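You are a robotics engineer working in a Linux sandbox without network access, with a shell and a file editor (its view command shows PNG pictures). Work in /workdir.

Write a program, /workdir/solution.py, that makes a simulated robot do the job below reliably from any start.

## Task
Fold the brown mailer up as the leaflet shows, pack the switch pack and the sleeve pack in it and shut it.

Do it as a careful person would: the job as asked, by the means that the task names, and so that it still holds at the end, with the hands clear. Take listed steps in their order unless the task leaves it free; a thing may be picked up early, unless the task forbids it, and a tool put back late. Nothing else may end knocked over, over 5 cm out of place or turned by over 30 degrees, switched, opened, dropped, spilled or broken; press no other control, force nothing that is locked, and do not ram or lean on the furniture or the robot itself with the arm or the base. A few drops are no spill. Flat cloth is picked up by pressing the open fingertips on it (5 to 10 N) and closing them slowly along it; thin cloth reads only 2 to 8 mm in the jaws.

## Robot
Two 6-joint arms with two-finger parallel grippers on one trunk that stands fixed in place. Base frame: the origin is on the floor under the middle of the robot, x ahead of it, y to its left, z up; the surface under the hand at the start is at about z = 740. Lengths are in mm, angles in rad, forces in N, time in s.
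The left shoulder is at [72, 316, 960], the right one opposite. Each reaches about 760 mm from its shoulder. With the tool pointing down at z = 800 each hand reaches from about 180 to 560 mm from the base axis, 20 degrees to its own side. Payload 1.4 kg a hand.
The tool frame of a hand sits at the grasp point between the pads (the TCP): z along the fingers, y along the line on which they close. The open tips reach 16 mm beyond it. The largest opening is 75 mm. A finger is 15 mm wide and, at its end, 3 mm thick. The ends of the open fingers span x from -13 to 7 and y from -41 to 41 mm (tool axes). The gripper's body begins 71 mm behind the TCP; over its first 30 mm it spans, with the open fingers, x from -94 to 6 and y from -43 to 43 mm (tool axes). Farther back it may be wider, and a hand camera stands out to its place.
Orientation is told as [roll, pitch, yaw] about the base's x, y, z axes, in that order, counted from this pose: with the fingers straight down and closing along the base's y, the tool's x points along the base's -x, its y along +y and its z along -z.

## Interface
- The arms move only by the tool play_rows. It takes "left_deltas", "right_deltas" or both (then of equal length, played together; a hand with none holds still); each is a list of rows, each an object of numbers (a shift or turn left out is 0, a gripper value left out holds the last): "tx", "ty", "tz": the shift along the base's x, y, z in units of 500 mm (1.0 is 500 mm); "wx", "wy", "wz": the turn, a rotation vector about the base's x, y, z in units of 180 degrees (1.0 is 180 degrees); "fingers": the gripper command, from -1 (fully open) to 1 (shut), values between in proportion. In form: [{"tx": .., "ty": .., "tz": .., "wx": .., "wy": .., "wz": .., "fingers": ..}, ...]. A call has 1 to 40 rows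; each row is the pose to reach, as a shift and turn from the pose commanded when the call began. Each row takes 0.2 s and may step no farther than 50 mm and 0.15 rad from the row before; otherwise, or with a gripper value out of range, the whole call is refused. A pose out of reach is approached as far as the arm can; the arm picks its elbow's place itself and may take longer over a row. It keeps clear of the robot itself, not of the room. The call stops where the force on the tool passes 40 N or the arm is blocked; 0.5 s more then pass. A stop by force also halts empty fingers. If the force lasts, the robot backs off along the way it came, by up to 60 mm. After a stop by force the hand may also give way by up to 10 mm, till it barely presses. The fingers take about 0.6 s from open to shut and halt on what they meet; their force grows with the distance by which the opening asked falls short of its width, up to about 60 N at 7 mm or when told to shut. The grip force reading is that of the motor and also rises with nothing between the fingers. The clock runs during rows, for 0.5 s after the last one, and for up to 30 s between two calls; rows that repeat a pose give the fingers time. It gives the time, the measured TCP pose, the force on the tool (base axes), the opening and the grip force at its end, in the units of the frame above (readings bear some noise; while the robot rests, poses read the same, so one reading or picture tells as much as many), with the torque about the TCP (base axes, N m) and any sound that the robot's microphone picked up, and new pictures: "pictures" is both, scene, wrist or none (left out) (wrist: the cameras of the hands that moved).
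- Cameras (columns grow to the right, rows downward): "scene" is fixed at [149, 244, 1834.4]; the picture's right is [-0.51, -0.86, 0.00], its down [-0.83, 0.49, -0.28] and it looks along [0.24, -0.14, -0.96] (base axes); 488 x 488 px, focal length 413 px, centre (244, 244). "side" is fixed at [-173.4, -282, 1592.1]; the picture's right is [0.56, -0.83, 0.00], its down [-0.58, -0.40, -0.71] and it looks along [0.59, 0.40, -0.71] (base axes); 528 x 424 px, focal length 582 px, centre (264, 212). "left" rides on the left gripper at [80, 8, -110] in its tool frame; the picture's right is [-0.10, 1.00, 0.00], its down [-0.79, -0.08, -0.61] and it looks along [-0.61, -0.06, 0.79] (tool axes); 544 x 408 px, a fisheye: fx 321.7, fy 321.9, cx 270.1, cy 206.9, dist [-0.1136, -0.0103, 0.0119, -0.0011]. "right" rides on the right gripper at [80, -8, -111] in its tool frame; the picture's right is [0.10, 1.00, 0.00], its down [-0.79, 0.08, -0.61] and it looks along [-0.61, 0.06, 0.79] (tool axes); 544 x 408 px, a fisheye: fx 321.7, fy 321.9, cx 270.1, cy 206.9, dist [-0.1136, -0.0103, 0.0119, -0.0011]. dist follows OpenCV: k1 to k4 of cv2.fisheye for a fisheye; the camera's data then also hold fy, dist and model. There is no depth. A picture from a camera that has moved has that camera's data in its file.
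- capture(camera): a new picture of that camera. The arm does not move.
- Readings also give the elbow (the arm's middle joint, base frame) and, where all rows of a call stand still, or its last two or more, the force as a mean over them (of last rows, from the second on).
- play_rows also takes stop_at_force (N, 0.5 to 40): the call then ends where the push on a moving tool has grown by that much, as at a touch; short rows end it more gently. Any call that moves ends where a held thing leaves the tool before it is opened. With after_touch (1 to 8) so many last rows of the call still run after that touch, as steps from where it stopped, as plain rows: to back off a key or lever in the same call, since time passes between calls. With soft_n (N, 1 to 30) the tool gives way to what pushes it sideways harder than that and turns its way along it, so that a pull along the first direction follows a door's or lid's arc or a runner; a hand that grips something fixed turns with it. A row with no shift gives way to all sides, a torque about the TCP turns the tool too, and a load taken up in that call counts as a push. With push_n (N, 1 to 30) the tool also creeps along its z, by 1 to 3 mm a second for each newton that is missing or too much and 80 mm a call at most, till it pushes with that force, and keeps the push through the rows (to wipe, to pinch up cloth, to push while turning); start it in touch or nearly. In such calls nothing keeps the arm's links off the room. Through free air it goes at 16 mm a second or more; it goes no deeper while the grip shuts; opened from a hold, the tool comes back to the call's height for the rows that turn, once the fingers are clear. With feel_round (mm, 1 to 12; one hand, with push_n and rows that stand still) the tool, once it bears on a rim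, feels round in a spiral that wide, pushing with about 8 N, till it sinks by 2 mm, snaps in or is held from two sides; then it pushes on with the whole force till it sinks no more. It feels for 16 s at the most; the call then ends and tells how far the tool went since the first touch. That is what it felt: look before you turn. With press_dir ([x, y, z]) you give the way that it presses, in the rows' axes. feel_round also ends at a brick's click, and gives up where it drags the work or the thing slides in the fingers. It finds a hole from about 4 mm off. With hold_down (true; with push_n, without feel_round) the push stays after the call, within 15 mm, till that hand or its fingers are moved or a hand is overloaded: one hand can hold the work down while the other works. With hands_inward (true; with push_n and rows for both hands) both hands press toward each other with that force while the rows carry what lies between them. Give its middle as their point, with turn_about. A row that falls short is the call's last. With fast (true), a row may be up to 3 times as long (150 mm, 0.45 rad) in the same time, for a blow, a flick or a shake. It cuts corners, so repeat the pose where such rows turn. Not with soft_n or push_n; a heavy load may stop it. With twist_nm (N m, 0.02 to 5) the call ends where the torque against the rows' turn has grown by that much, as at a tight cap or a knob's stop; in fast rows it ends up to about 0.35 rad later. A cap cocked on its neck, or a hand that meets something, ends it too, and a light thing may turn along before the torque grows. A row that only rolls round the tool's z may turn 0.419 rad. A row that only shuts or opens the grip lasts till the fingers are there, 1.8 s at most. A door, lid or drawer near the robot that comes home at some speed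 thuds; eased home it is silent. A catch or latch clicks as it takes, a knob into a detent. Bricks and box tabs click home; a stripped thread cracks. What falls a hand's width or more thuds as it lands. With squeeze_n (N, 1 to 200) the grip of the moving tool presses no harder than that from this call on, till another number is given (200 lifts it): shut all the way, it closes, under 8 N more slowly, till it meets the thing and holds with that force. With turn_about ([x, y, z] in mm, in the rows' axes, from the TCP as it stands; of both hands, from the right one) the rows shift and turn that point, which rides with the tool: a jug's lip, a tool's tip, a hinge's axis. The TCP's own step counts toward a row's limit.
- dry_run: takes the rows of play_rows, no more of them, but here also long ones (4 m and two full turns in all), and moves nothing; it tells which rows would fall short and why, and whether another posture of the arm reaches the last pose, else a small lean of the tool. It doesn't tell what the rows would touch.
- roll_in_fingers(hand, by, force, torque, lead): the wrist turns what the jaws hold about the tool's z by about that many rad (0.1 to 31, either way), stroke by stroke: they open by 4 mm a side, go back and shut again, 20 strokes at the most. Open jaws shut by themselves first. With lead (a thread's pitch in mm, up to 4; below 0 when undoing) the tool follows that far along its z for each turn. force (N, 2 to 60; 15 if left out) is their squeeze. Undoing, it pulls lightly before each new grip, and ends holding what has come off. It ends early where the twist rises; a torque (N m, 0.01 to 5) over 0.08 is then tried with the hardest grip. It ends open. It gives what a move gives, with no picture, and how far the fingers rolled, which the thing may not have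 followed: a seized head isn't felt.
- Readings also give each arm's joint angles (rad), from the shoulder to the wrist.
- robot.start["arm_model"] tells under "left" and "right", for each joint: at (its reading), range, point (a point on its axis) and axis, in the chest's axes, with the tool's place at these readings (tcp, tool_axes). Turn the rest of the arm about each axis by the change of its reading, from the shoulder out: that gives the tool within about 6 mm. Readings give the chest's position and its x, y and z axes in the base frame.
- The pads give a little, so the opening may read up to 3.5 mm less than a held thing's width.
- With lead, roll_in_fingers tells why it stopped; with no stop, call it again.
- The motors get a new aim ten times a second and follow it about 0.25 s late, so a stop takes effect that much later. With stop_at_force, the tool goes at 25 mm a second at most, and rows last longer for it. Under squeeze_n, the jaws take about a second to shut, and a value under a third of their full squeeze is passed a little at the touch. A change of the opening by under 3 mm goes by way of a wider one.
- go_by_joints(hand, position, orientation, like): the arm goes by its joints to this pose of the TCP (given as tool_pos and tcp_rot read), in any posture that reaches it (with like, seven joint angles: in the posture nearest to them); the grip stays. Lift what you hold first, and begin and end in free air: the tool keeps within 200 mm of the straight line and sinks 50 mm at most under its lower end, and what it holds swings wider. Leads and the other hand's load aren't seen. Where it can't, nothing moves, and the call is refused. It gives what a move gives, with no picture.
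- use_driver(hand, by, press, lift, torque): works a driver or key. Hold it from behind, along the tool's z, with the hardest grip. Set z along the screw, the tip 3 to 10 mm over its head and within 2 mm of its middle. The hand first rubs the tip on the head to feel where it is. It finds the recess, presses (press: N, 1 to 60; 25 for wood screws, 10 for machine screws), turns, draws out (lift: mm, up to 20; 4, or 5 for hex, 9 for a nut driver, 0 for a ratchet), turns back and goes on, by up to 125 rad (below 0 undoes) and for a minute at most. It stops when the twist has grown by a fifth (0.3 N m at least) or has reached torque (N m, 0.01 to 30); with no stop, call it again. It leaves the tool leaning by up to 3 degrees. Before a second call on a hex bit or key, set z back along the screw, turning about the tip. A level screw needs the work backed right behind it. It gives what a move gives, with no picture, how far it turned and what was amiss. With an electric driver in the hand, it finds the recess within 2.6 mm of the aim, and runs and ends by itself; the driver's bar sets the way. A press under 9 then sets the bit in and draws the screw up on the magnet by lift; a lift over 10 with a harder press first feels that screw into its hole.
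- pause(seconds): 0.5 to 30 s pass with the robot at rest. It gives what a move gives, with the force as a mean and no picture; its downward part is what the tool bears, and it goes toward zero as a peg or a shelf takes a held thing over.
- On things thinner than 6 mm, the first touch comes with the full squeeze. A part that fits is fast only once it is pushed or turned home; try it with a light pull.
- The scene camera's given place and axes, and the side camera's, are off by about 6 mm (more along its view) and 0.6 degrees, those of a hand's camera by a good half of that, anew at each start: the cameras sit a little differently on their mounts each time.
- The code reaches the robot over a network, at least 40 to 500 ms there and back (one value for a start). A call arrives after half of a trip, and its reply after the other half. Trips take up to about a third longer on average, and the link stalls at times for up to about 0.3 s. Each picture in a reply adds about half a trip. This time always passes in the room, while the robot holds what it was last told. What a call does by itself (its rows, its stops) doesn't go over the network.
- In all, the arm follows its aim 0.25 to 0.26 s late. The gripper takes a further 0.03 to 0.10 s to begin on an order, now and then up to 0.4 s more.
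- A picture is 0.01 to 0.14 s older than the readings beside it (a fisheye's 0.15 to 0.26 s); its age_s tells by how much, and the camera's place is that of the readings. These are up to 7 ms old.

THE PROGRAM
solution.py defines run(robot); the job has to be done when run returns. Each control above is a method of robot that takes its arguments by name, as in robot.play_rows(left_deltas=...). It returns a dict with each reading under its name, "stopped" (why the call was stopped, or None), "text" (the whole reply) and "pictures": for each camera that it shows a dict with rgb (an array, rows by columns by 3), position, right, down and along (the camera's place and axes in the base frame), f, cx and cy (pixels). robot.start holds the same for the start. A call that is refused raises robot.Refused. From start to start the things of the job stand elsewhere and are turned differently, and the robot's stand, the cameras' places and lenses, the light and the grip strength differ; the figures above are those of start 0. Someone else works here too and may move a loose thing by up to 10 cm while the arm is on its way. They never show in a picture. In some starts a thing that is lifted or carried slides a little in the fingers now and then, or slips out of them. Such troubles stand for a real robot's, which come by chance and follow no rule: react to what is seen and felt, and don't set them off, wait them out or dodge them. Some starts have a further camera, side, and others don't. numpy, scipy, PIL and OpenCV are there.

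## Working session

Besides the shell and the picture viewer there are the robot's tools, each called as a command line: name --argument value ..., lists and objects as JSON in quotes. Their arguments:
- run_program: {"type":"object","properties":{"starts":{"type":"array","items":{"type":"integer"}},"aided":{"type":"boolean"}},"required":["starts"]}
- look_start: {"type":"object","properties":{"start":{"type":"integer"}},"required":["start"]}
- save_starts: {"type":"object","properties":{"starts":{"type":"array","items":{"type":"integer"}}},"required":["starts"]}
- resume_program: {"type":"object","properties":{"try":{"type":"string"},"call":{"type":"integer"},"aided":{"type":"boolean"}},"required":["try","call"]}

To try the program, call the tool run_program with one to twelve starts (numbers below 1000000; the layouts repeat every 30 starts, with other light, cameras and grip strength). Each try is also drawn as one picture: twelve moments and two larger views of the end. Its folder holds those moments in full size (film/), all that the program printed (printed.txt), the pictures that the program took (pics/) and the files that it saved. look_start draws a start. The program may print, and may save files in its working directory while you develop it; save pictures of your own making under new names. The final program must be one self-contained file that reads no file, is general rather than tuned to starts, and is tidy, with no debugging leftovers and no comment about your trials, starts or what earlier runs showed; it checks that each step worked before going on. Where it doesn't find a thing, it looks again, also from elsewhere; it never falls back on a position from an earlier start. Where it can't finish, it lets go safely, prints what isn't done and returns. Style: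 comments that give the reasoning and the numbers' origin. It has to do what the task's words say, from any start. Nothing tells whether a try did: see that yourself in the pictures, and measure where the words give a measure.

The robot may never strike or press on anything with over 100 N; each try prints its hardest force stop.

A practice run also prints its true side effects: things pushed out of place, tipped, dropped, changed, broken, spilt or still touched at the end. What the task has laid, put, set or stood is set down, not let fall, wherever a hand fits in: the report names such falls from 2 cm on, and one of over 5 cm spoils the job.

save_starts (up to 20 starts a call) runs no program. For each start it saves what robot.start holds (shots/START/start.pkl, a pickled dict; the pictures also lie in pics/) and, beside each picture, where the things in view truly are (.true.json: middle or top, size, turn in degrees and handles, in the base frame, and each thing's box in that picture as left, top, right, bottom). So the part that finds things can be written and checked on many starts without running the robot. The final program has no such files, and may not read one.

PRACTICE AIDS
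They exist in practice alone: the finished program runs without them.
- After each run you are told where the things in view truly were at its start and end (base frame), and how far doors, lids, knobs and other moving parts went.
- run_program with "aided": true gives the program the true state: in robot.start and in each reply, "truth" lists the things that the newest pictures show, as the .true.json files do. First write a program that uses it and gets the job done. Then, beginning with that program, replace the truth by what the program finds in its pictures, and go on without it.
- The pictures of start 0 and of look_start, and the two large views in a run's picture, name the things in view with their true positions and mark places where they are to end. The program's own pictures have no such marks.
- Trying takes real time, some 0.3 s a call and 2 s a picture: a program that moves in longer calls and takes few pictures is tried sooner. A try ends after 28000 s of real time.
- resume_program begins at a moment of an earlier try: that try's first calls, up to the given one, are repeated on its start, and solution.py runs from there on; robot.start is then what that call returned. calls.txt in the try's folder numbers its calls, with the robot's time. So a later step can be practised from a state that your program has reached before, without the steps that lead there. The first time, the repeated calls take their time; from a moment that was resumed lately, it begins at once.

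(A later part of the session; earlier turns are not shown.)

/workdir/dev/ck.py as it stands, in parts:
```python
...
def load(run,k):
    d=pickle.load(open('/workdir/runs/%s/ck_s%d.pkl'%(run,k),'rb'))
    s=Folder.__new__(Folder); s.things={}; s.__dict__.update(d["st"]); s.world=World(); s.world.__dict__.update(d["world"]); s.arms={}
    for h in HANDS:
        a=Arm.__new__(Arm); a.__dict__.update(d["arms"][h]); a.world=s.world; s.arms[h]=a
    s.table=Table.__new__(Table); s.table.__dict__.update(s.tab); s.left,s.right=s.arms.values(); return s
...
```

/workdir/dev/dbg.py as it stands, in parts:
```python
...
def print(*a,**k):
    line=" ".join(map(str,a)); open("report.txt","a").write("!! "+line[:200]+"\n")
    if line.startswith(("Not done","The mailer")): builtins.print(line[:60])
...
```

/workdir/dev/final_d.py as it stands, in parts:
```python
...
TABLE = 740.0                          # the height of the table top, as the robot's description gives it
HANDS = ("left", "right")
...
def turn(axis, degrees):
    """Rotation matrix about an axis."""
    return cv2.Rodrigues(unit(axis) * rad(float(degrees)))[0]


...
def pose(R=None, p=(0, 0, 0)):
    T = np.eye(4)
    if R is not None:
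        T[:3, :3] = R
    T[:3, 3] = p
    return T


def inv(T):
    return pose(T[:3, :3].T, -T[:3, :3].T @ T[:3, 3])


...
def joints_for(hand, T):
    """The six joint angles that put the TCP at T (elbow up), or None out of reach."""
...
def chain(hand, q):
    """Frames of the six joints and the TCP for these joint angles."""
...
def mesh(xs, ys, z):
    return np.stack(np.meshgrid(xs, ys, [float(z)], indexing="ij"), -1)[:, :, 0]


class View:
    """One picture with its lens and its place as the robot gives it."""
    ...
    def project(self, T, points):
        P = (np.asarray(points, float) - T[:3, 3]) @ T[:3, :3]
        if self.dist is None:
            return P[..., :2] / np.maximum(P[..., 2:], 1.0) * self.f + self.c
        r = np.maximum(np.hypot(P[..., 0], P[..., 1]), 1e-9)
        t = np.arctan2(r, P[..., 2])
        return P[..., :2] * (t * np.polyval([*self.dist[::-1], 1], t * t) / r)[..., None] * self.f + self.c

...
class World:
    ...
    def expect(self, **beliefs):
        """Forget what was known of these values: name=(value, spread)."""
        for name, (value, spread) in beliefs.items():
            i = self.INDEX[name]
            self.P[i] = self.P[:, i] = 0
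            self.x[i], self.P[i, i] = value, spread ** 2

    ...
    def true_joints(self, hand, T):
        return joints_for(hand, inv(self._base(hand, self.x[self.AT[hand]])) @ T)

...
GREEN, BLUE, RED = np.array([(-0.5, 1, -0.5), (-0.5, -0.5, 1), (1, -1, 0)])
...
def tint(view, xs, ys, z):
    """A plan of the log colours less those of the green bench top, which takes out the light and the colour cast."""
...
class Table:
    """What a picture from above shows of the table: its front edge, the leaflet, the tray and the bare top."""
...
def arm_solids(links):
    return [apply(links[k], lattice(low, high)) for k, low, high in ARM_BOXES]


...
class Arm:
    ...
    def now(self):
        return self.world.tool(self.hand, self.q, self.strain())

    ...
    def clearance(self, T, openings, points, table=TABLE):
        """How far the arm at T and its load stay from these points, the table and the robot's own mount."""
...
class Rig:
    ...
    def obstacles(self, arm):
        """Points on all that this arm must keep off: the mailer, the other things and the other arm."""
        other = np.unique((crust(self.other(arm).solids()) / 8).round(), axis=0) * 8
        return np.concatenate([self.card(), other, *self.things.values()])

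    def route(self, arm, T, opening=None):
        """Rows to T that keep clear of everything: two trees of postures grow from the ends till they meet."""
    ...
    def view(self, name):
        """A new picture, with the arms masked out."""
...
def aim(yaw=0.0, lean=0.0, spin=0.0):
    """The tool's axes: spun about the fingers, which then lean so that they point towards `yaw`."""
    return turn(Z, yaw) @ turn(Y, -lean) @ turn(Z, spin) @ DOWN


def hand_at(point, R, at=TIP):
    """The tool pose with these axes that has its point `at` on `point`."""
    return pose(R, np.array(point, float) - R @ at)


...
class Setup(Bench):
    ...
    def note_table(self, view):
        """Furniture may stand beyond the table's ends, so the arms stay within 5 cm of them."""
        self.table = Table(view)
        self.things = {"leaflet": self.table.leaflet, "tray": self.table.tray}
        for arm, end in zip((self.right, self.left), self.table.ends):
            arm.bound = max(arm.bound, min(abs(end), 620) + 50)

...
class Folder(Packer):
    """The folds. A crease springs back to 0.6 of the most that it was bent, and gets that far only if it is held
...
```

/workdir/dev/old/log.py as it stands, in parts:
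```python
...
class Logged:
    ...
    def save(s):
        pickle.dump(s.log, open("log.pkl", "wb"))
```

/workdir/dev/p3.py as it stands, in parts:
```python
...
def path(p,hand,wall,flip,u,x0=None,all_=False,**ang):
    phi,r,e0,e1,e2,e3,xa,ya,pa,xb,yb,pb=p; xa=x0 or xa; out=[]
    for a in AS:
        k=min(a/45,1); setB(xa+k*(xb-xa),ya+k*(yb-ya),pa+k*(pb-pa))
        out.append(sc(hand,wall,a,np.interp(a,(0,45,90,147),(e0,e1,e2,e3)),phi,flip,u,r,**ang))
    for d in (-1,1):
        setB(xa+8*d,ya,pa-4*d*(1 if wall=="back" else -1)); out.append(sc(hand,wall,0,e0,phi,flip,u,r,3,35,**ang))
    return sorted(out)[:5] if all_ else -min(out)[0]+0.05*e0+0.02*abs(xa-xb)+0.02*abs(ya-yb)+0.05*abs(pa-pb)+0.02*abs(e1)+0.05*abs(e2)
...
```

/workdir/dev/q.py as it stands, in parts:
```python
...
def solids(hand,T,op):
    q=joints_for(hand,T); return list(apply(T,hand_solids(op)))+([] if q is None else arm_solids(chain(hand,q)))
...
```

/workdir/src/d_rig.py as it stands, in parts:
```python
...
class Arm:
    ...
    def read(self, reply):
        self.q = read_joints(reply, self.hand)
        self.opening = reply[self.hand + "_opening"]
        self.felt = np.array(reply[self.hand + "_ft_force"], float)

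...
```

View /workdir/dev/a.png

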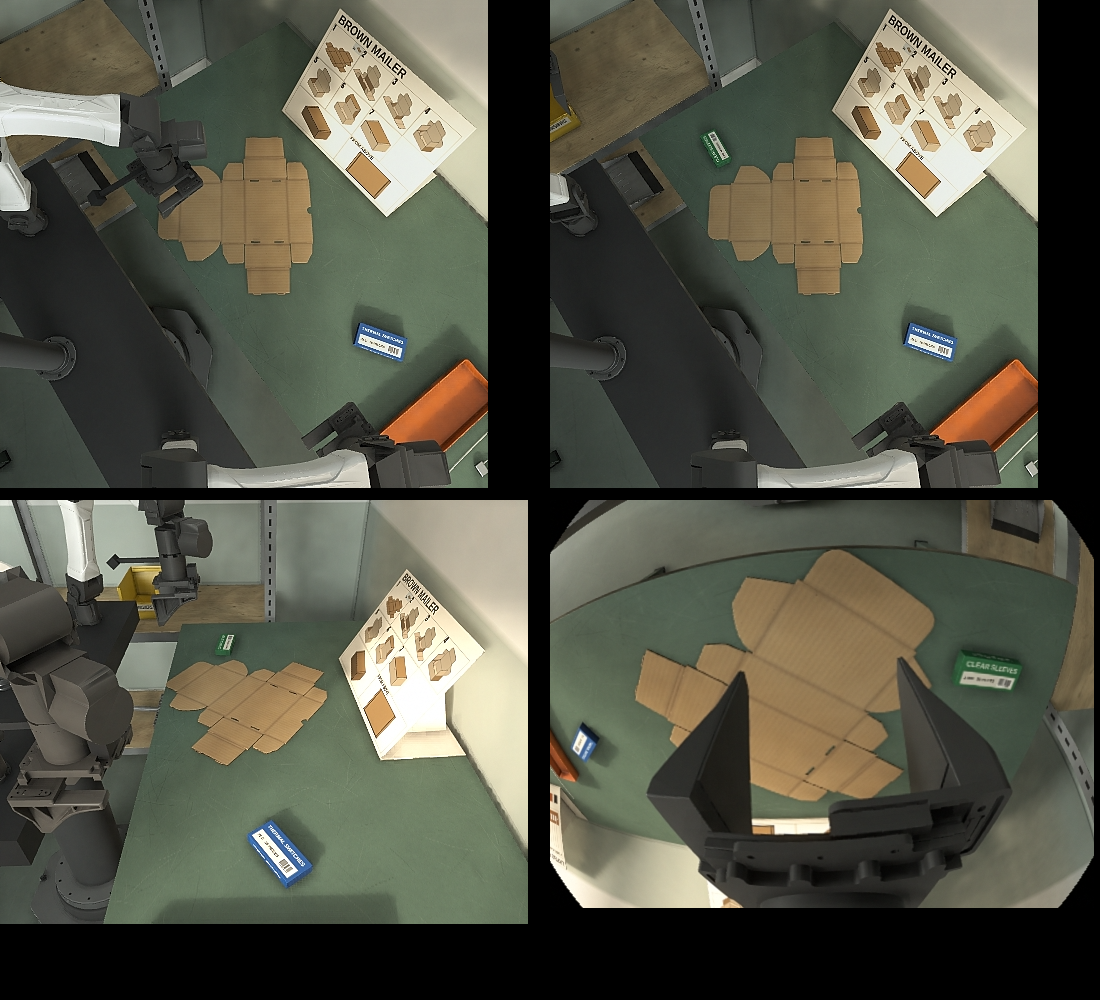

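```bash
cd /workdir; sed -n '/^class Table/,/^def /p' src/c_x_things.py; grep -n "bound" src/*.py; cat dev/ck.py; sed -n 1,200p dev/dbg.py | head -120
```

```text
class Table:
    """What a picture from above shows of the table: its front edge, the leaflet, the tray and the bare top."""

    def __init__(self, view):
        self.cell = 5.0
        self.xs, self.ys = np.arange(100, 1000, self.cell), np.arange(-750, 750, self.cell)
        light, seen = tint(view, self.xs, self.ys, TABLE)
        light = cv2.blur(light, (3, 3))
        places = mesh(self.xs, self.ys, TABLE)

        def biggest(mask, least):
            blobs = ndimage.label(ndimage.binary_opening(ndimage.binary_fill_holes(mask), np.ones((least, least))))[0]
            return (blobs > 0) & (blobs == np.bincount(blobs[blobs > 0], minlength=1).argmax())
        # The table stands square to the robot. Its edges are where the count of cells with the top's colour,
        # less those with another, is greatest. Card may overhang, so it counts for neither. A much lighter green
        # is the floor in front, but to the sides it may be sunlight on the top.
        green, pale = (light @ GREEN > -0.045) & (abs(light @ RED) < 0.12), light.mean(2) > 0.4
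        vote = np.where(green & ~pale, 1, -1) * (seen & (light @ RED < 0.2))
        self.edge = self.xs[vote[self.xs < 550][:, abs(self.ys) < 380].sum(1).cumsum().argmin()]
        count = (vote * ~(green & pale))[abs(self.xs - self.edge - 130) < 110].sum(0).cumsum()
        self.unseen = places[~seen][::7]
        # A shadow may look like an end, but the table is wider than the robot (450 mm to either side).
        self.ends = self.ys[[np.where(self.ys <= -450, count, np.inf).argmin(),
                             np.where(self.ys >= 450, count, -np.inf).argmax()]]
        self.leaflet = self._tent(places[biggest((light.min(2) > 0.3) & (light @ GREEN < -0.05) & (places[..., 0] > 520)
                                                 & (abs(places[..., 1]) < 400), 3)])
        # The tray is 360 mm long and 28 mm high. Either of its ends may be out of sight.
        tray = biggest(light @ RED > 0.52, 5)
        if tray.any():
            first, last = self.xs[tray.any(1)][[0, -1]]
            tray = np.outer(tray.any(1) | (last - 360 < self.xs) & (self.xs < first + 360), tray.any(0))
        self.tray = places[::2, ::2][tray[::2, ::2]] + 28 * Z

    def under(self, places):
        """Which of these places (x, y) are on the table, in front of the leaflet."""
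        x, y = np.moveaxis(places, -1, 0)
        return (x > self.edge) & (places @ self.back[:2] < self.near) & (self.ends[0] < y) & (y < self.ends[1])

    def leaflet_gap(self, points):
        """How far these points stay in front of the leaflet."""
        return (self.near + 0.27 * (points[:, 2] - TABLE) - points @ self.back).min()

    def _tent(self, white):
        """Points on the leaflet, a tent of 280 mm height: its foot is the long near side of the white patch."""
        self.back, self.near = X, self.edge + 400
        if len(white) < 300:
            return np.zeros((0, 3))
        white = white[white[:, 0] < white[:, 0].min() + 130]
        hull = white[cv2.convexHull(white[:, :2].astype(np.float32), returnPoints=False)[:, 0]]
        backs = [turn(Z, a) @ X for a in range(-25, 26)]
        back = max(backs, key=lambda d: (white @ d < (hull @ d).min() + 14).sum())
        along, near = np.cross(Z, back), (hull @ back).min()
        self.back, self.near = back, near
        foot = white[white @ back < near + 30] @ along
        # It leans back by more than the 15 degrees that are allowed for.
        return np.array([(near + 0.27 * h + depth) * back + a * along + (TABLE + h) * Z
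                         for k, a in enumerate(np.linspace(foot.min(), foot.max(), 23)) for h in range(0, 281, 14)
                         for depth in (range(0, 150, 20) if k % 22 == 0 else (0,))])
src/d_rig.py:47:    bound = 525     # how far out to its side any part of it may go; this much it needs to work at all
src/d_rig.py:113:        gaps = [corners[..., 2].min() - table, self.bound - (self.sign * corners[..., 1]).max(), mount_gap(links)]
src/e_bench.py:179:            gaps = self.table.leaflet_gap(points), tree.query(points, distance_upper_bound=12)[0].min()
src/e_bench.py:271:            return left[1, 3] > right[1, 3] and cKDTree(a).query(b, distance_upper_bound=50)[0].min() > 50
src/f_setup.py:20:            arm.bound = max(arm.bound, min(abs(end), 620) + 50)
from q import *
import pickle
def load(run,k):
    d=pickle.load(open('/workdir/runs/%s/ck_s%d.pkl'%(run,k),'rb'))
    s=Folder.__new__(Folder); s.things={}; s.__dict__.update(d["st"]); s.world=World(); s.world.__dict__.update(d["world"]); s.arms={}
    for h in HANDS:
        a=Arm.__new__(Arm); a.__dict__.update(d["arms"][h]); a.world=s.world; s.arms[h]=a
    s.table=Table.__new__(Table); s.table.__dict__.update(s.tab); s.left,s.right=s.arms.values(); return s
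def gap(T,op,pts):
    E=hand_planes(op); p=apply(inv(T),pts); d=(E[...,:3]@p.T+E[...,3:]).max(1).min(1); return "%s%d=%.0f"%(PART[d.argmin()],d.argmin()%5,d.min())

import pickle, os, traceback, glob, copy
np.set_printoptions(precision=1, suppress=True, linewidth=200)
SHORT={"front wall":"front","back wall":"back","lid":"lid","tuck flap":"tuck"}
for _a,_b in (("left","L"),("right","R")):
    for _c,_d in (("front ear","fear"),("back ear","bear"),("lid wing","wing"),("outer wall","outer"),("wall top","top"),("inner wall","inner")): SHORT[_a+" "+_c]=_d+_b
class Logged:
    def __init__(s, robot):
        s._r = robot; s.start = robot.start; s.Refused = robot.Refused; s.n=0; s.truth={}; s.t=0
    def __getattr__(s, n):
        if n.startswith("_"): raise AttributeError(n)
        f = getattr(s._r, n)
        def g(**k):
            r = f(**k); s.n+=1; s.t=r.get("t",s.t)
            for l in r["text"].split("\n"):
                if l and not l.startswith(('t:','left_','right_','chest','truth','taken','stops so')) and 'joints allow' not in l and n!="capture": print("   #",s.n,l[:160])
            if r.get("pictures"):
                for t in r.get("truth",[]):
                    if t["name"][13:] in SHORT: s.truth[SHORT[t["name"][13:]]]=t["now"]
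                    if t["name"]=="brown mailer": s.truth["M"]=(*t["centre"],t["yaw"],t["tilt"])
                    if t["name"].endswith("pack"): s.__dict__.setdefault("packs",{})[t["name"]]=t
            return r
        return g
class Dev:
    shots=0
    def view(s,name):
        v=super().view(name); s.__dict__.setdefault("fresh",[]).append(v); return v
    def _send(s,steps,options):
        q0={a:a.q.copy() for a in steps[0]}
        try: return super()._send(steps,options)
        finally:
            for a in steps[0]:
                g=s.world.true_joints(a.hand,a.goal); n=s.world.true_joints(a.hand,a.now())
                if g is None or n is None: continue
                f=lambda v:" ".join("%6.2f"%x for x in v)
                open("joints.txt","a").write("%3d %s %2d | mv %s | strain %s | lag %s | short %s | F %s | felt %s | miss %s | q %s\n"%(s.robot.n,a.hand[0],len(steps),f(deg(a.q-q0[a])),f(deg(a.strain())),f(a.lag),f(deg(g-n)),f(a.force),f(a.felt),f(a.miss()),f(a.q)))
    def report(s,tag,*a):
        w=s.world; tr=s.robot.truth; last=s.__dict__.setdefault('last',{}); new=[k for k in sorted(tr) if k!="M" and (abs(tr[k]-last.get(k,0))>2.5 or tag.startswith("see") and abs(tr[k]-w[k])>4)]
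        line="%d t%d %s %s | %.0f,%.0f,%.0f"%(s.robot.n,s.robot.t,tag," ".join("%.2f"%x if isinstance(x,float) else str(x) for x in a),*s.place())
        if "M" in tr: M=tr["M"]; line+=" e(%.0f,%.0f,%.0f)%s"%(w["x"]-M[0],w["y"]-M[1],wrap(w["yaw"]-M[3])," tilt%d"%M[4] if M[4]>2 else "")
        line+=" "+" ".join("%s=%.0f%s"%(k,tr[k],"/%.0f"%w[k] if tag.startswith("see") and abs(tr[k]-w[k])>2 else "") for k in new)
        for n,t in s.robot.__dict__.pop("packs",{}).items():
            c=np.array(t["centre"])
            if np.linalg.norm(c-last.get(n,0))>4 and (tag.startswith("see") or "down" in tag) and not (last.get(n+"in") and np.linalg.norm(c[:2]-s.place()[:2])<30):
                line+=" %s%s,%d"%(n[:2],ii(c),t["tilt"]); last[n]=c; last[n+"in"]=np.linalg.norm(c[:2]-s.place()[:2])<30
        open("report.txt","a").write(line+"\n"); last.update({k:tr[k] for k in new})
        vs=[]
        for v in s.__dict__.get("fresh",[]):
            u=copy.copy(v); u.soft=None; u.rgb=cv2.imencode(".jpg",u.rgb,[1,96,7,0x111111])[1]; u.hidden=cv2.imencode(".png",u.hidden)[1]; vs.append(u.__dict__)
        pickle.dump(dict(n=s.robot.n,tag=tag,views=vs,world=dict(w.__dict__),truth=dict(tr),arms={h:(a.now(),a.opening,a.q) for h,a in s.arms.items()},full={h:{k:v for k,v in a.__dict__.items() if k!="world"} for h,a in s.arms.items()},st={k:getattr(s,k,None) for k in ("latched","unsure","packs")}),open("shots.pkl","ab"))
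        s.fresh=[]; s.robot.truth={}
    def see(s,*a,**k):
        sh="FAIL"
        try: sh=super().see(*a,**k); return sh
        finally: s.report("see:"+caller(),sh)
    def track(s):
        r=super().track()
        if r and caller()!="see": s.report("MOVED:"+caller())
        return r
    def note_pack(s,name,T):
        P=s.packs.get(name)
        if P is not None and T is not None and np.linalg.norm(P[:3,3]-T[:3,3])>14: print("PACK SHIFT",caller(),name,ii(P[:2,3]),ii(T[:2,3]),s.robot.n)
        super().note_pack(name,T)
    def locate(s,name):
        print("locate",caller(),name,s.robot.n); super().locate(name)
    def snap(s,tag,arm):
        if "truth" in s.robot.start or PEEK:
            for c in ("side" if "side" in s.fixed else "scene",arm.hand): s.view(c)
        s.report(tag,arm.tag,ii(apply(inv(s.bench()),arm.tip())),"m"+ii(arm.miss()@s.bench()[:3,:3]),"op%.1f"%arm.opening)
    def move(s,arm,*a,**k):
        super().move(arm,*a,**k); s.mover=arm.hand
        if caller() in SNAP: s.snap(caller(),arm)
    def travel(s,arm,T,opening=None):
        d=DROP.get(int(os.getcwd().split("start")[1].split("_")[0]))
        if d and arm.load is not None and caller()=="carry_in" and arm.task.startswith(d[0]) and not s.__dict__.get("dropped"):
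            rows=s.route(arm,T); k=next((i for i,r in enumerate(rows) if np.linalg.norm(r[0][:2,3]-s.place()[:2])<=d[1]),None)
            if k is not None:
                s.dropped=True; s.play({arm:rows[:k+1]+[(rows[k][0],rows[k][1],arm.opening+12)]*3}); s.snap("see:drop",arm); raise Trouble("DROPPED")
        super().travel(arm,T,opening)
    def wait(s,t):
        if t>2: s.snap("top",s.arms[s.mover])
        super().wait(t)
    def attempt(s,what,step,*args):
        done=s.__dict__.setdefault("finished",[])
        if what in done: return
        if len(done)>=UPTO: raise Trouble("upto")
        open("report.txt","a").write("== %d %s\n"%(len(done),what))
        try: super().attempt(what,step,*args)
        finally:
            if s.__dict__.get("fresh"): s.report("see:end")
        done.append(what); s.check("s%d"%len(done))
    def check(s,tag):
        st={k:v for k,v in s.__dict__.items() if k not in("robot","world","arms","left","right","views","overview","fresh","table")}; st["tab"]=s.table.__dict__
        d=dict(st=st,world=s.world.__dict__,arms={h:{k:v for k,v in a.__dict__.items() if k!="world"} for h,a in s.arms.items()},overview=[v.__dict__ for v in s.__dict__.get("overview",[])])
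        r=s.robot.pause(seconds=0.5); d["n"]=s.robot.n; d["tag"]=tag; d["key"]=np.r_[r["t"],r["left_tool_pos"],r["right_tool_pos"]]
        pickle.dump(d,open("ck_%s.pkl"%tag,"wb")); open("report.txt","a").write("ck %d t%d\n"%(s.robot.n,s.robot.t))
        open("/workdir/dev/ck.txt","a").write(" ".join(map(str,d["key"]))+" "+os.path.abspath("ck_%s.pkl"%tag)+"\n")
        if not QUIET: print("CHECKPOINT",tag,"call",s.robot.n)
DROP={}
QUIET=True; SNAP=set(); UPTO=99; PEEK=False
import builtins,sys
def print(*a,**k):
    line=" ".join(map(str,a)); open("report.txt","a").write("!! "+line[:200]+"\n")
    if line.startswith(("Not done","The mailer")): builtins.print(line[:60])
def ii(v): return "("+",".join("%d"%round(x) for x in v)+")"
def caller(): return sys._getframe(2).f_code.co_name
def run(robot):
    s,tag=begin(robot,Folder)
    try: s.work()
    except Exception: print(traceback.format_exc()[-200:]); raise
def restore(robot,run,n):
    """state as reported at call n of that run"""
    d=glob.glob("/workdir/runs/"+run)[0]; k=[int(l.split()[1]) for l in open(d+"/report.txt") if l.startswith("ck ")]
    s,_=begin(robot,Folder,d+"/ck_s%d.pkl"%(int(open(d+"/report.txt").read().split("== ")[1].split()[0])+sum(c<=n for c in k))); f=open(d+"/shots.pkl","rb")
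    while True:
        r=pickle.load(f)
        if r["n"]==n: break
    s.world.__dict__.update(r["world"]); s.robot.n=n; s.__dict__.update(r.get("st",{}))
    for h,a in s.arms.items():
        if "full" in r: a.__dict__.update(r["full"][h])
```

```bash
cd /workdir/dev; cat q.py | head -30; sed -n 120,160p dbg.py; python3 - <<'E'
from q import *
import glob,json,collections
from PIL import Image
def pic(p):
    d=json.load(open(p[:-4]+'.json')); d['rgb']=np.array(Image.open(p).convert('RGB')); return d
R=collections.defaultdict(dict)
for p in sorted(glob.glob('/workdir/runs/*/pics/000_scene.png'))+glob.glob('/workdir/shots/*/pics/000_scene.png'):
    d=p.split('/')[3]
    if 'shots' in p: n=int(d)
    else:
        t=d.split('start')[1]
        if not t.isdigit(): continue
        n=int(t)
    if n in R[n%30]: continue
    v=View('scene',pic(p)); v.T=v.given
    t=Table(v); R[n%30][n]=(int(t.edge),int(t.ends[1]))
for k in sorted(R): print(k,' '.join('%d:%d/%d'%(n,*e) for n,e in sorted(R[k].items())))
E
```

```text
"""offline queries: from q import *"""
import glob,os; os.environ["OPENBLAS_NUM_THREADS"]="1"
for _f in sorted(glob.glob('/workdir/src/*.py')): exec(open(_f).read())
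from scipy.spatial import ConvexHull
np.set_printoptions(precision=2,suppress=True,linewidth=200)
B=pose(None,(415,0,TABLE))
def setB(x,y=0,yaw=0): B[:]=pose(turn(Z,yaw),(x,y,TABLE))
def P(x,y,h,yaw=0,lean=0,spin=0,at=TIP): return B@grip_pose(np.array([x,y,h],float),yaw,lean,spin,np.array(at,float))
_g=np.stack(np.meshgrid(np.arange(-224,224,2.),np.arange(-118,284,2.)),-1).reshape(-1,2); _l=panel_at(_g)
def card(**ang):
    for k in list(ang):
        if k+"L" in NAMES: ang.setdefault(k+"L",ang[k]); ang.setdefault(k+"R",ang[k])
    return frames(B@pose(turn(Z,-90),(0,0,HALF)),ang)
def sdist(solids,pts):
    return np.array([(pts@(e:=ConvexHull(s).equations)[:,:3].T+e[:,3]).max(1).min() for s in solids])
PART=["f+"]*5+["f-"]*5+["body","wrist","stalk","cam","upper","fore","w1","w2"]
def solids(hand,T,op):
    q=joints_for(hand,T); return list(apply(T,hand_solids(op)))+([] if q is None else arm_solids(chain(hand,q)))
def rm(hand,T):
    q=joints_for(hand,T)
    return -9 if q is None else round(float(min((q-LIMITS[:,0]).min(),(LIMITS[:,1]-q).min())),2)
def _pts(S): return np.concatenate([(s[:,None,None]*t[:,None]+s[None,:,None]*(1-t[:,None])).reshape(-1,3) for s in S for t in [np.linspace(0,.5,6)]])
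def clr(hand,T,op=0,lim=15,**ang):
    S=solids(hand,T,op); F=card(**ang); out=["room %s"%rm(hand,T)]
    for i,n in enumerate(NAMES):
        d=sdist(S,apply(F[n],np.c_[_g[_l==i],np.zeros((_l==i).sum())]))-HALF
        if d.min()<lim: out.append("%s:%s%d=%.0f"%(n,PART[d.argmin()],d.argmin()%5,d.min()))
    z=np.array([s[:,2].min()-TABLE for s in S]); z[[0,5]]=99
    if z.min()<lim: out.append("table:%s=%.0f"%(PART[z.argmin()],z.min()))
    p=_pts(S[:14]+S[16:]); d=np.maximum(p[:,0]-160,np.maximum(830-p[:,2],p[:,2]-900)).min()
        if "full" in r: a.__dict__.update(r["full"][h])
        else: a.told=read_pose(robot.start,h); a.goal=a.now(); a.task=None
    return s
def tell(s,tag,arm,*names):
    s.view(arm.hand); s.view("side" if "side" in s.fixed else "scene"); tr=dict(s.robot.truth)
    builtins.print(s.robot.n,tag,ii(apply(inv(s.bench()),arm.tip())),"op%.1f"%arm.opening,*["%.1f"%tr.get(k,np.nan) for k in names]); s.report(tag); return tr
def begin(robot,cls,given=None):
    robot=Logged(robot); C=type("D",(Dev,cls),{}); r=robot.start
    if r["t"]==0: return C(robot),None
    key=np.r_[r["t"],r["left_tool_pos"],r["right_tool_pos"]]
    e,_,f=min((np.abs(np.array(l.split()[:7],float)-key).sum(),-i,l.split()[7]) for i,l in enumerate(open("/workdir/dev/ck.txt")))
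    f=given or f; d=pickle.load(open(f,"rb")); print("resumed",f,"mismatch %.1f"%e)
    s=C.__new__(C); s.things={}; s.__dict__.update(d["st"]); s.robot=robot; robot.n=d["n"]; s.world=World(); s.world.__dict__.update(d["world"]); s.arms={}
    for h in HANDS:
        a=Arm.__new__(Arm); a.__dict__.update(d["arms"][h]); a.world=s.world; a.read(r); s.arms[h]=a
    s.table=Table.__new__(Table); s.table.__dict__.update(s.tab); s.left,s.right=s.arms.values(); s.overview=[]
    for v in d["overview"]: u=View.__new__(View); u.__dict__.update(v); s.overview.append(u)
    return s,d["tag"]
0 0:185/515 60:185/515 90:185/610 120:175/615 150:185/595 180:175/610
1 1:260/645 61:285/640 91:290/665 121:270/580 151:285/635 181:270/560
2 2:480/575 32:365/570 62:275/540 122:545/550 152:280/550 182:465/545
3 3:395/615 33:425/620 123:280/600 153:265/450 183:280/620
4 4:545/485 34:215/450 64:225/460 124:545/460 154:470/470 184:225/465
5 5:190/450 35:510/450 65:480/510 125:330/515 155:480/450 185:535/505
6 6:215/475 36:225/490 66:220/450 126:545/530 156:315/525 186:225/450
7 7:525/545 37:515/575 67:300/545 127:235/560 157:185/565 187:500/575
8 8:285/460 68:285/450 128:275/450 158:290/455 188:285/465
9 9:545/560 39:210/555 69:225/450 159:300/520 189:215/450
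10 10:480/510 40:405/505 70:240/505 100:225/505 130:240/500 160:400/510 190:390/540
11 11:225/550 41:220/490 101:375/565 131:545/570 161:220/495 191:215/550
12 12:340/655 42:450/670 72:460/670 102:415/605 132:375/485 162:425/660 192:410/660
13 13:545/545 43:225/450 103:225/450 133:225/560 163:220/535 193:510/555
14 14:235/450 44:230/540 74:215/475 104:235/550 134:245/510 164:545/550 194:245/500
15 15:510/650 45:180/550 75:250/670 105:165/500 135:180/605 165:420/505 195:155/670
16 16:480/565 46:365/560 76:510/550 106:405/570 136:410/565 166:525/575 196:410/570
17 17:500/570 47:290/505 77:405/570 107:260/535 137:280/555 167:445/560 197:285/450
18 18:270/480 48:280/510 78:290/525 108:515/515 138:420/495 168:455/510 198:275/505
19 19:285/450 49:275/510 79:545/520 109:275/520 139:285/500 169:540/525 199:155/450
20 20:280/575 50:285/470 80:265/540 110:290/555 140:270/565 170:275/565 200:285/530
21 21:500/515 51:510/520 81:320/505 111:330/505 141:530/515 171:315/510 201:340/510
22 22:515/565 52:220/540 82:545/550 112:170/545 142:445/515 172:235/555 202:465/555
23 23:280/535 53:290/530 83:275/550 113:520/560 143:280/570 173:515/555 203:275/550
24 24:285/550 54:270/595 84:500/610 114:270/520 144:275/605 174:285/610
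25 25:230/590 55:225/600 85:220/450 115:220/450 145:545/600 175:245/540
26 26:440/500 56:445/520 86:265/515 116:265/490 146:545/520 176:400/515
27 27:505/505 57:275/450 117:265/505 147:280/510 177:285/505
28 28:235/620 58:235/580 118:230/465 148:225/585 178:215/610
29 29:525/550 59:390/555 119:515/550 149:470/535 179:220/575
```

```bash
cd /workdir/dev; cat > sv.py <<'E'
from q import *
import glob,json,collections,pickle
from PIL import Image
def pic(p):
    d=json.load(open(p[:-4]+'.json')); d['rgb']=np.array(Image.open(p).convert('RGB')); return d
S0=pickle.load(open('/workdir/shots/0/start.pkl','rb'))
class Rb:
    start=S0
    def capture(s,camera): return {"pictures":{camera:s.p[camera]}}
def rig(d):
    r=Rb(); s=Folder(r); r.p={c:pic(d+'000_%s.png'%c) for c in ('scene','left','right','side') if os.path.exists(d+'000_%s.png'%c)}
    for h in HANDS:
        a=s.arms[h]; q=joints_for(h,View(h,r.p[h]).given@inv(s.given_mount[h]))
        if q is not None: a.q=q
        a.goal=a.now()
    return s
def starts():
    D={}
    for p in sorted(glob.glob('/workdir/runs/*/pics/000_scene.png'))+glob.glob('/workdir/shots/*/pics/000_scene.png'):
        d=p.split('/')[3]; t=d if 'shots' in p else d.split('start')[1]
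        if t.isdigit(): D.setdefault(int(t),p[:-13])
    return D
E
python3 - <<'E'
from sv import *
D=starts(); R=collections.defaultdict(dict)
for n,d in D.items():
    s=rig(d); s.note_table(s.view('scene')); R[n%30][n]=(s.table.edge,s.table.ends[1],np.array(s.left.solids())[...,1].max())
for k in sorted(R): print(k,' '.join('%d:%d/%d/%d'%(n,*e) for n,e in sorted(R[k].items())))
s=rig(D[199]); v=s.view('scene'); u=s.view('side')
print([m for m in dir(v) if not m.startswith('_')])
E
```

```text
0 0:185/600/617 60:185/495/348 90:185/615/617 120:175/615/618 150:185/595/348 180:175/625/620
1 1:260/650/588 61:285/640/351 91:290/665/587 121:270/615/660 151:285/660/660 181:270/670/589
2 2:270/555/353 32:275/570/354 62:275/540/353 122:280/550/353 152:280/550/351 182:275/545/352
3 3:275/615/590 33:260/615/591 123:280/600/584 153:265/615/349 183:280/620/583
4 4:220/450/354 34:215/450/352 64:225/460/353 124:220/450/352 154:215/450/351 184:225/465/351
5 5:190/450/347 35:185/450/347 65:185/505/608 125:165/515/349 155:175/585/347 185:195/495/349
6 6:205/450/348 36:225/490/350 66:220/460/352 126:230/520/353 156:210/525/352 186:225/505/351
7 7:165/450/354 37:180/515/355 67:185/545/353 127:165/555/353 157:180/565/352 187:165/570/354
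8 8:285/465/486 68:285/465/486 128:280/450/484 158:290/455/487 188:285/465/485
9 9:245/555/352 39:210/555/353 69:225/450/349 159:225/520/352 189:215/570/351
10 10:215/505/581 40:225/500/580 70:240/510/580 100:225/505/580 130:240/500/581 160:220/505/575 190:220/535/580
11 11:215/570/548 41:220/555/549 101:220/565/354 131:230/580/354 161:220/555/547 191:215/550/352
12 12:180/650/398 42:180/665/433 72:180/665/384 102:180/550/461 132:170/460/348 162:170/650/406 192:175/665/371
13 13:245/540/349 43:215/450/352 103:225/450/349 133:225/450/347 163:220/540/349 193:220/555/350
14 14:235/450/354 44:230/540/522 74:215/470/522 104:235/560/519 134:245/510/354 164:225/460/354 194:220/485/354
15 15:180/450/373 45:180/665/631 75:175/665/366 105:165/560/432 135:175/630/429 165:180/465/356 195:155/640/443
16 16:280/560/351 46:280/560/350 76:275/550/351 106:270/565/351 136:260/565/576 166:285/570/646 196:280/565/577
17 17:275/560/352 47:295/575/534 77:280/560/354 107:265/535/536 137:280/555/528 167:285/555/352 197:285/550/536
18 18:270/485/587 48:280/520/527 78:290/525/353 108:285/510/352 138:280/495/351 168:265/505/352 198:275/505/588
19 19:280/450/352 49:280/510/551 79:290/525/353 109:275/520/353 139:285/505/550 169:285/520/352 199:265/595/353
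20 20:280/575/539 50:285/550/538 80:265/540/538 110:290/560/543 140:270/565/537 170:275/565/535 200:285/530/537
21 21:315/515/353 51:330/515/355 81:320/510/516 111:325/495/573 141:345/510/353 171:310/510/355 201:340/510/517
22 22:215/450/349 52:220/540/352 82:225/450/351 112:225/515/350 142:215/450/350 172:235/555/351 202:220/450/351
23 23:280/565/658 53:290/530/586 83:275/550/582 113:275/555/349 143:270/565/351 173:280/550/656 203:275/550/351
24 24:285/605/628 54:270/605/561 84:275/610/352 114:270/725/628 144:275/605/566 174:285/610/562
25 25:230/540/346 55:225/600/348 85:220/535/350 115:220/460/350 145:230/600/348 175:245/520/349
26 26:280/495/563 56:285/510/563 86:265/515/561 116:265/490/557 146:270/450/353 176:280/510/623
27 27:270/450/353 57:270/510/352 117:265/505/542 147:280/510/603 177:285/505/351
28 28:235/620/670 58:235/600/595 118:230/490/347 148:225/585/596 178:215/610/668
29 29:240/450/353 59:225/550/570 119:215/550/353 149:230/560/349 179:205/575/570
['T', 'c', 'covered', 'dist', 'f', 'given', 'ground', 'hidden', 'hide', 'joints', 'name', 'plan', 'project', 'rgb', 'sample', 'soft', 'strain']
```

```bash
cd /workdir/dev; python3 - <<'E'
from sv import *
D=starts()
s=rig(D[199]); v=s.view('scene'); u=s.view('side')
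def res(p): return np.r_[(v.project(v.T,np.array([[p[0],p[1],p[2]],[p[0],p[1],p[3]]]))-[(165,88),(140,2)]).ravel(),(u.project(u.T,np.array([[p[0],p[1],p[4]],[p[0],p[1],p[5]]]))-[(270,120),(272,2)]).ravel()]
f=optimize.least_squares(res,[400,600,600,900,600,900]); print(f.x,f.fun)
ims=[]
for n in (199,169,114,155,125,132,192,165):
    s=rig(D[n]); v=s.view('scene'); t=Table(v)
    light,seen=tint(v,t.xs,t.ys,TABLE); light=cv2.blur(light,(3,3))
    green,pale=(light@GREEN>-0.045)&(abs(light@RED)<0.12),light.mean(2)>0.4
    vote=np.where(green&~pale,1,-1)*(seen&(light@RED<0.2))*~(green&pale)
    P=mesh(t.xs,t.ys,TABLE); px=v.project(v.T,P.reshape(-1,3)).reshape(*P.shape[:2],2).astype(np.float32)
    im=cv2.remap(v.rgb,px[...,0],px[...,1],1); g=np.repeat((vote*127+127).astype(np.uint8)[...,None],3,2)
    g[abs(t.xs-t.edge-130)>=110,0]//=2; g[:,t.ys==t.ends[1]]=(255,0,0)
    ims.append(np.vstack([im[:110,215:],g[:110,215:]]))
Image.fromarray(cv2.resize(np.hstack(ims),None,fx=2.2,fy=2.2)).save('a.png')
E
```

```text
[ 596.48  687.35  524.22  881.13  665.28 1080.55] [-0.96  0.26  0.75 -0.2   0.44  0.   -0.38 -0.  ]
```

View /workdir/dev/a.png

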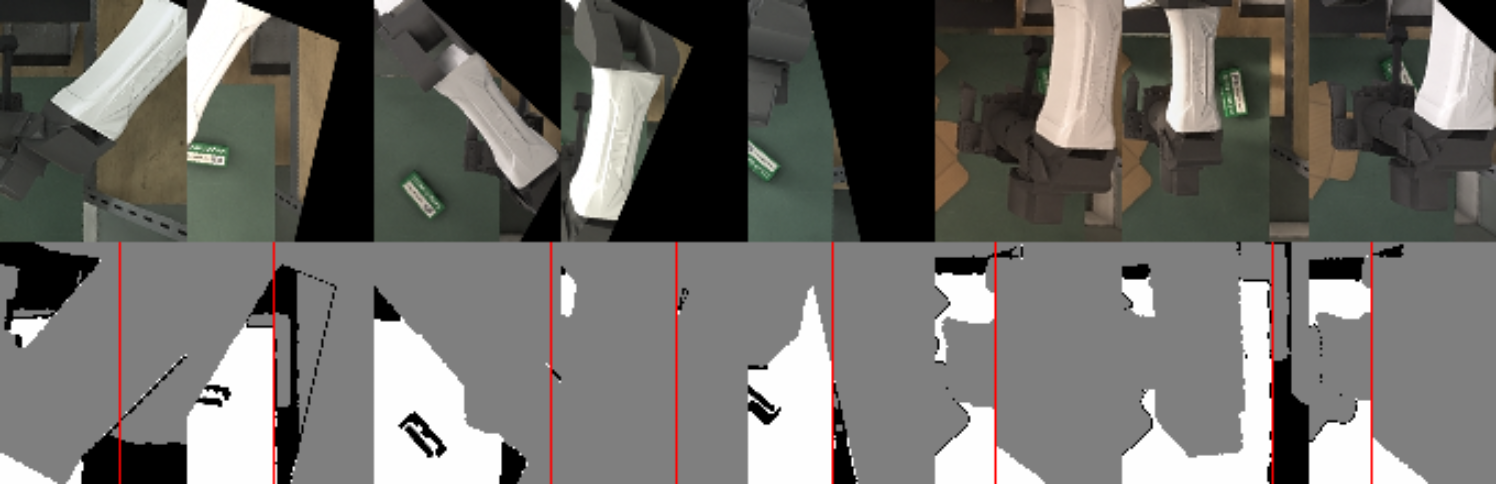

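```bash
cd /workdir/dev; python3 - <<'E'
from sv import *
D=starts()
def plan(n,show=False):
    s=rig(D[n]); s.world.expect(x=(430, 15), y=(30, 15)); s.note_table(s.view('scene')); arm=s.left
    poses = [pose(turn(Z, arm.sign * yaw), (60, arm.sign * 300, 975)) @ hand_at(195 * X, aim(0, 8)) for yaw in range(80, 0, -10)]
    points = s.obstacles(arm); T=max(poses, key=lambda T: min(arm.clearance(T, {75}, points), 20))
    def ext(P):
        q=s.world.true_joints('left',P); S=arm_solids(chain('left',q)); p=S[1][S[1][:,1].argmax()]; return P[:3,3].round(),p.round(),[round(x[:,1].max()) for x in S],q
    if show:
        for k,r in enumerate(s.route(arm,T,75)):
            if k>16: print(k+1,*ext(r[0]))
    return s.table.ends[1],ext(T)
print(plan(199,True))
for n in (169,139,109,114,155,192,181,131): print(n,plan(n))
E
```

```text
18 [216. 458. 987.] [ 224.  536. 1262.] [378, 536, 576, 538] [-0.82 -0.11  1.89  1.26  1.57  0.16]
19 [200. 467. 988.] [ 201.  544. 1263.] [379, 544, 588, 548] [-0.9  -0.14  1.91  1.27  1.57  0.13]
20 [182. 475. 989.] [ 177.  550. 1265.] [380, 550, 598, 556] [-0.99 -0.16  1.92  1.27  1.57  0.11]
21 [165. 481. 989.] [ 154.  553. 1266.] [380, 553, 606, 562] [-1.07 -0.18  1.94  1.27  1.57  0.09]
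22 [147. 486. 990.] [ 131.  555. 1267.] [380, 555, 611, 566] [-1.15 -0.2   1.95  1.27  1.57  0.07]
23 [138. 488. 990.] [ 119.  555. 1267.] [379, 555, 612, 567] [-1.19 -0.21  1.96  1.27  1.57  0.06]
24 [129. 489. 990.] [ 108.  554. 1267.] [379, 554, 613, 567] [-1.23 -0.22  1.97  1.27  1.57  0.05]
25 [120. 490. 990.] [  96.  553. 1268.] [378, 553, 614, 567] [-1.27 -0.23  1.97  1.27  1.57  0.03]
26 [111. 490. 991.] [  85.  552. 1268.] [378, 552, 614, 567] [-1.31 -0.24  1.98  1.27  1.57  0.02]
27 [103. 490. 991.] [  74.  550. 1269.] [377, 550, 613, 566] [-1.35 -0.25  1.99  1.27  1.57  0.01]
28 [ 94. 490. 991.] [  64.  547. 1269.] [376, 547, 612, 564] [-1.39 -0.26  1.99  1.27  1.57  0.  ]
29 [ 93. 490. 991.] [  63.  547. 1269.] [376, 547, 612, 564] [-1.4  -0.26  1.99  1.27  1.57  0.  ]
(np.float64(595.0), (array([ 93., 490., 991.]), array([  63.,  547., 1269.]), [376, 547, 612, 564], array([-1.4 , -0.26,  1.99,  1.27,  1.57, -0.  ])))
169 (np.float64(520.0), (array([208., 424., 991.]), array([ 221.,  487., 1269.]), [379, 487, 525, 493], array([-0.7 , -0.26,  1.99,  1.27,  1.57,  0.  ])))
139 (np.float64(505.0), (array([208., 424., 991.]), array([ 221.,  487., 1269.]), [379, 487, 525, 493], array([-0.7 , -0.26,  1.99,  1.27,  1.57,  0.  ])))
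109 (np.float64(520.0), (array([208., 424., 991.]), array([ 221.,  487., 1269.]), [379, 487, 525, 493], array([-0.7 , -0.26,  1.99,  1.27,  1.57,  0.  ])))
114 (np.float64(725.0), (array([ 93., 490., 991.]), array([  63.,  547., 1269.]), [376, 547, 612, 564], array([-1.4 , -0.26,  1.99,  1.27,  1.57, -0.  ])))
155 (np.float64(585.0), (array([ 93., 490., 991.]), array([  63.,  547., 1269.]), [376, 547, 612, 564], array([-1.4 , -0.26,  1.99,  1.27,  1.57, -0.  ])))
192 (np.float64(665.0), (array([ 93., 490., 991.]), array([  63.,  547., 1269.]), [376, 547, 612, 564], array([-1.4 , -0.26,  1.99,  1.27,  1.57, -0.  ])))
181 (np.float64(670.0), (array([ 93., 490., 991.]), array([  63.,  547., 1269.]), [376, 547, 612, 564], array([-1.4 , -0.26,  1.99,  1.27,  1.57, -0.  ])))
131 (np.float64(580.0), (array([126., 481., 991.]), array([ 106.,  543., 1269.]), [380, 543, 603, 558], array([-1.22, -0.26,  1.99,  1.27,  1.57,  0.  ])))
```

```bash
cd /workdir; sed -n 42,60p src/d_rig.py; python3 - <<'E'
def sub(p,a,b):
    s=open(p).read(); assert s.count(a)==1,(p,a,s.count(a)); open(p,'w').write(s.replace(a,b))
sub('src/c_x_things.py','''        count = (vote * ~(green & pale))[abs(self.xs - self.edge - 130) < 110].sum(0).cumsum()
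        self.unseen = places[~seen][::7]
''','''        self.unseen = places[~seen][::7]
        # A strip across the table has 43 cells. It needs a lead of 4, so that stray ones don't bridge what is hidden.
        count = ((vote * ~(green & pale))[abs(self.xs - self.edge - 130) < 110].sum(0) - 4).cumsum()
''')
E
cd dev; python3 - <<'E'
from sv import *
D=starts(); R=collections.defaultdict(dict)
for n,d in D.items():
    s=rig(d); s.note_table(s.view('scene')); R[n%30][n]=s.table.ends
for k in sorted(R): print(k,sorted(int(e[1]) for e in R[k].values()),sorted(-int(e[0]) for e in R[k].values()))
E
grep -n "under(\|\.ends" ../src/*.py; sed -n '/^def tint/,/^def /p' ../src/*.py
```

```text
class Arm:
    """One arm: its last readings and the pose that it was last told."""
    load = None     # what it carries: that thing's pose in the tool frame and its half sizes
    task = None     # what it does in touch with something, if anything
    way_out = None  # how it lets go of that: an opening and a shift in the tool's axes
    bound = 525     # how far out to its side any part of it may go; this much it needs to work at all
    doubt = 0.5     # how far a new estimate of the commanded pose is to replace the old one

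    def __init__(self, hand, world, start):
        self.hand, self.world = hand, world
        self.sign, self.tag = SIGN[hand], hand[0].upper()
        self.told = read_pose(start, hand)  # the commanded pose, as the robot counts it
        self.lag = np.zeros(6)              # which way each joint last moved, from -1 to 1
        self.trim = np.zeros(6)             # added to the command to take out what the joints still fall short
        self.force = np.zeros(3)            # the push that is asked for
        self.read(start)
        self.goal = self.now()              # where the tool is truly meant to be

    def read(self, reply):
0 [485, 595, 600, 610, 615, 620] [450, 450, 450, 450, 450, 450]
1 [610, 625, 640, 650, 660, 665] [450, 585, 610, 620, 630, 635]
2 [450, 540, 545, 550, 550, 570] [470, 500, 625, 655, 725, 750]
3 [450, 600, 615, 615, 620] [450, 450, 450, 450, 455]
4 [450, 450, 450, 450, 460, 465] [450, 490, 580, 585, 750, 750]
5 [450, 450, 450, 495, 505, 510] [510, 520, 535, 540, 545, 555]
6 [450, 450, 450, 490, 520, 525] [455, 480, 490, 530, 535, 545]
7 [450, 495, 545, 555, 565, 570] [455, 480, 670, 670, 720, 750]
8 [450, 455, 460, 460, 465] [750, 750, 750, 750, 750]
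9 [450, 450, 520, 555, 555] [480, 485, 485, 490, 515]
10 [500, 500, 505, 505, 505, 510, 535] [450, 510, 530, 530, 535, 545, 555]
11 [540, 550, 555, 565, 565, 570] [465, 470, 475, 490, 690, 700]
12 [460, 545, 650, 650, 655, 665, 665] [450, 450, 450, 450, 615, 620, 640]
13 [450, 450, 450, 540, 540, 555] [450, 470, 485, 485, 500, 510]
14 [450, 450, 470, 475, 505, 540, 555] [450, 455, 480, 485, 485, 485, 495]
15 [450, 460, 555, 625, 640, 665, 665] [450, 450, 450, 450, 450, 450, 675]
16 [550, 560, 560, 565, 565, 565, 570] [450, 465, 470, 475, 485, 715, 725]
17 [535, 535, 550, 555, 555, 560, 575] [465, 465, 465, 470, 500, 750, 750]
18 [480, 495, 505, 505, 510, 515, 520] [450, 520, 535, 540, 555, 705, 750]
19 [450, 450, 505, 510, 520, 520, 520] [450, 515, 520, 525, 525, 540, 750]
20 [520, 540, 550, 555, 565, 565, 575] [450, 465, 465, 480, 485, 505, 730]
21 [495, 505, 510, 510, 510, 515, 515] [530, 535, 545, 550, 730, 750, 750]
22 [450, 450, 450, 450, 505, 540, 555] [450, 460, 465, 470, 480, 490, 495]
23 [525, 550, 550, 550, 555, 565, 565] [465, 475, 490, 495, 495, 550, 720]
24 [525, 605, 605, 605, 610, 610] [450, 450, 450, 605, 750, 750]
25 [450, 510, 530, 535, 600, 600] [450, 450, 450, 450, 450, 630]
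26 [450, 490, 495, 510, 510, 515] [515, 530, 540, 545, 545, 720]
27 [450, 505, 505, 505, 510] [525, 545, 750, 750, 750]
28 [485, 585, 595, 605, 620] [450, 450, 450, 450, 455]
29 [450, 550, 550, 560, 575] [475, 480, 490, 490, 495]
../src/c_world.py:243:                card[(card > 0) & ~table.under(view.ground())] = 0
../src/c_x_things.py:104:        self.ends = self.ys[[np.where(self.ys <= -450, count, np.inf).argmin(),
../src/c_x_things.py:115:    def under(self, places):
../src/c_x_things.py:118:        return (x > self.edge) & (places @ self.back[:2] < self.near) & (self.ends[0] < y) & (y < self.ends[1])
../src/f_setup.py:19:        for arm, end in zip((self.right, self.left), self.table.ends):
../src/g_packs.py:119:            if (points[:, 0].min() > table.edge + 25 and table.ends[0] + 25 < points[:, 1].min()
../src/g_packs.py:120:                    and points[:, 1].max() < table.ends[1] - 25 and tree.query(points)[0].min() > 30
def tint(view, xs, ys, z):
    """A plan of the log colours less those of the green bench top, which takes out the light and the colour cast."""
    colour, seen = view.plan(xs, ys, z)
    light = np.log(colour + 8)
    if seen.sum() < 50:
        return 0 * light, seen
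    green = light @ GREEN
    return (light - np.median(light[seen & (green >= np.percentile(green[seen], 55))], 0)) * seen[..., None], seen


def square(centre, reach, cell):
```

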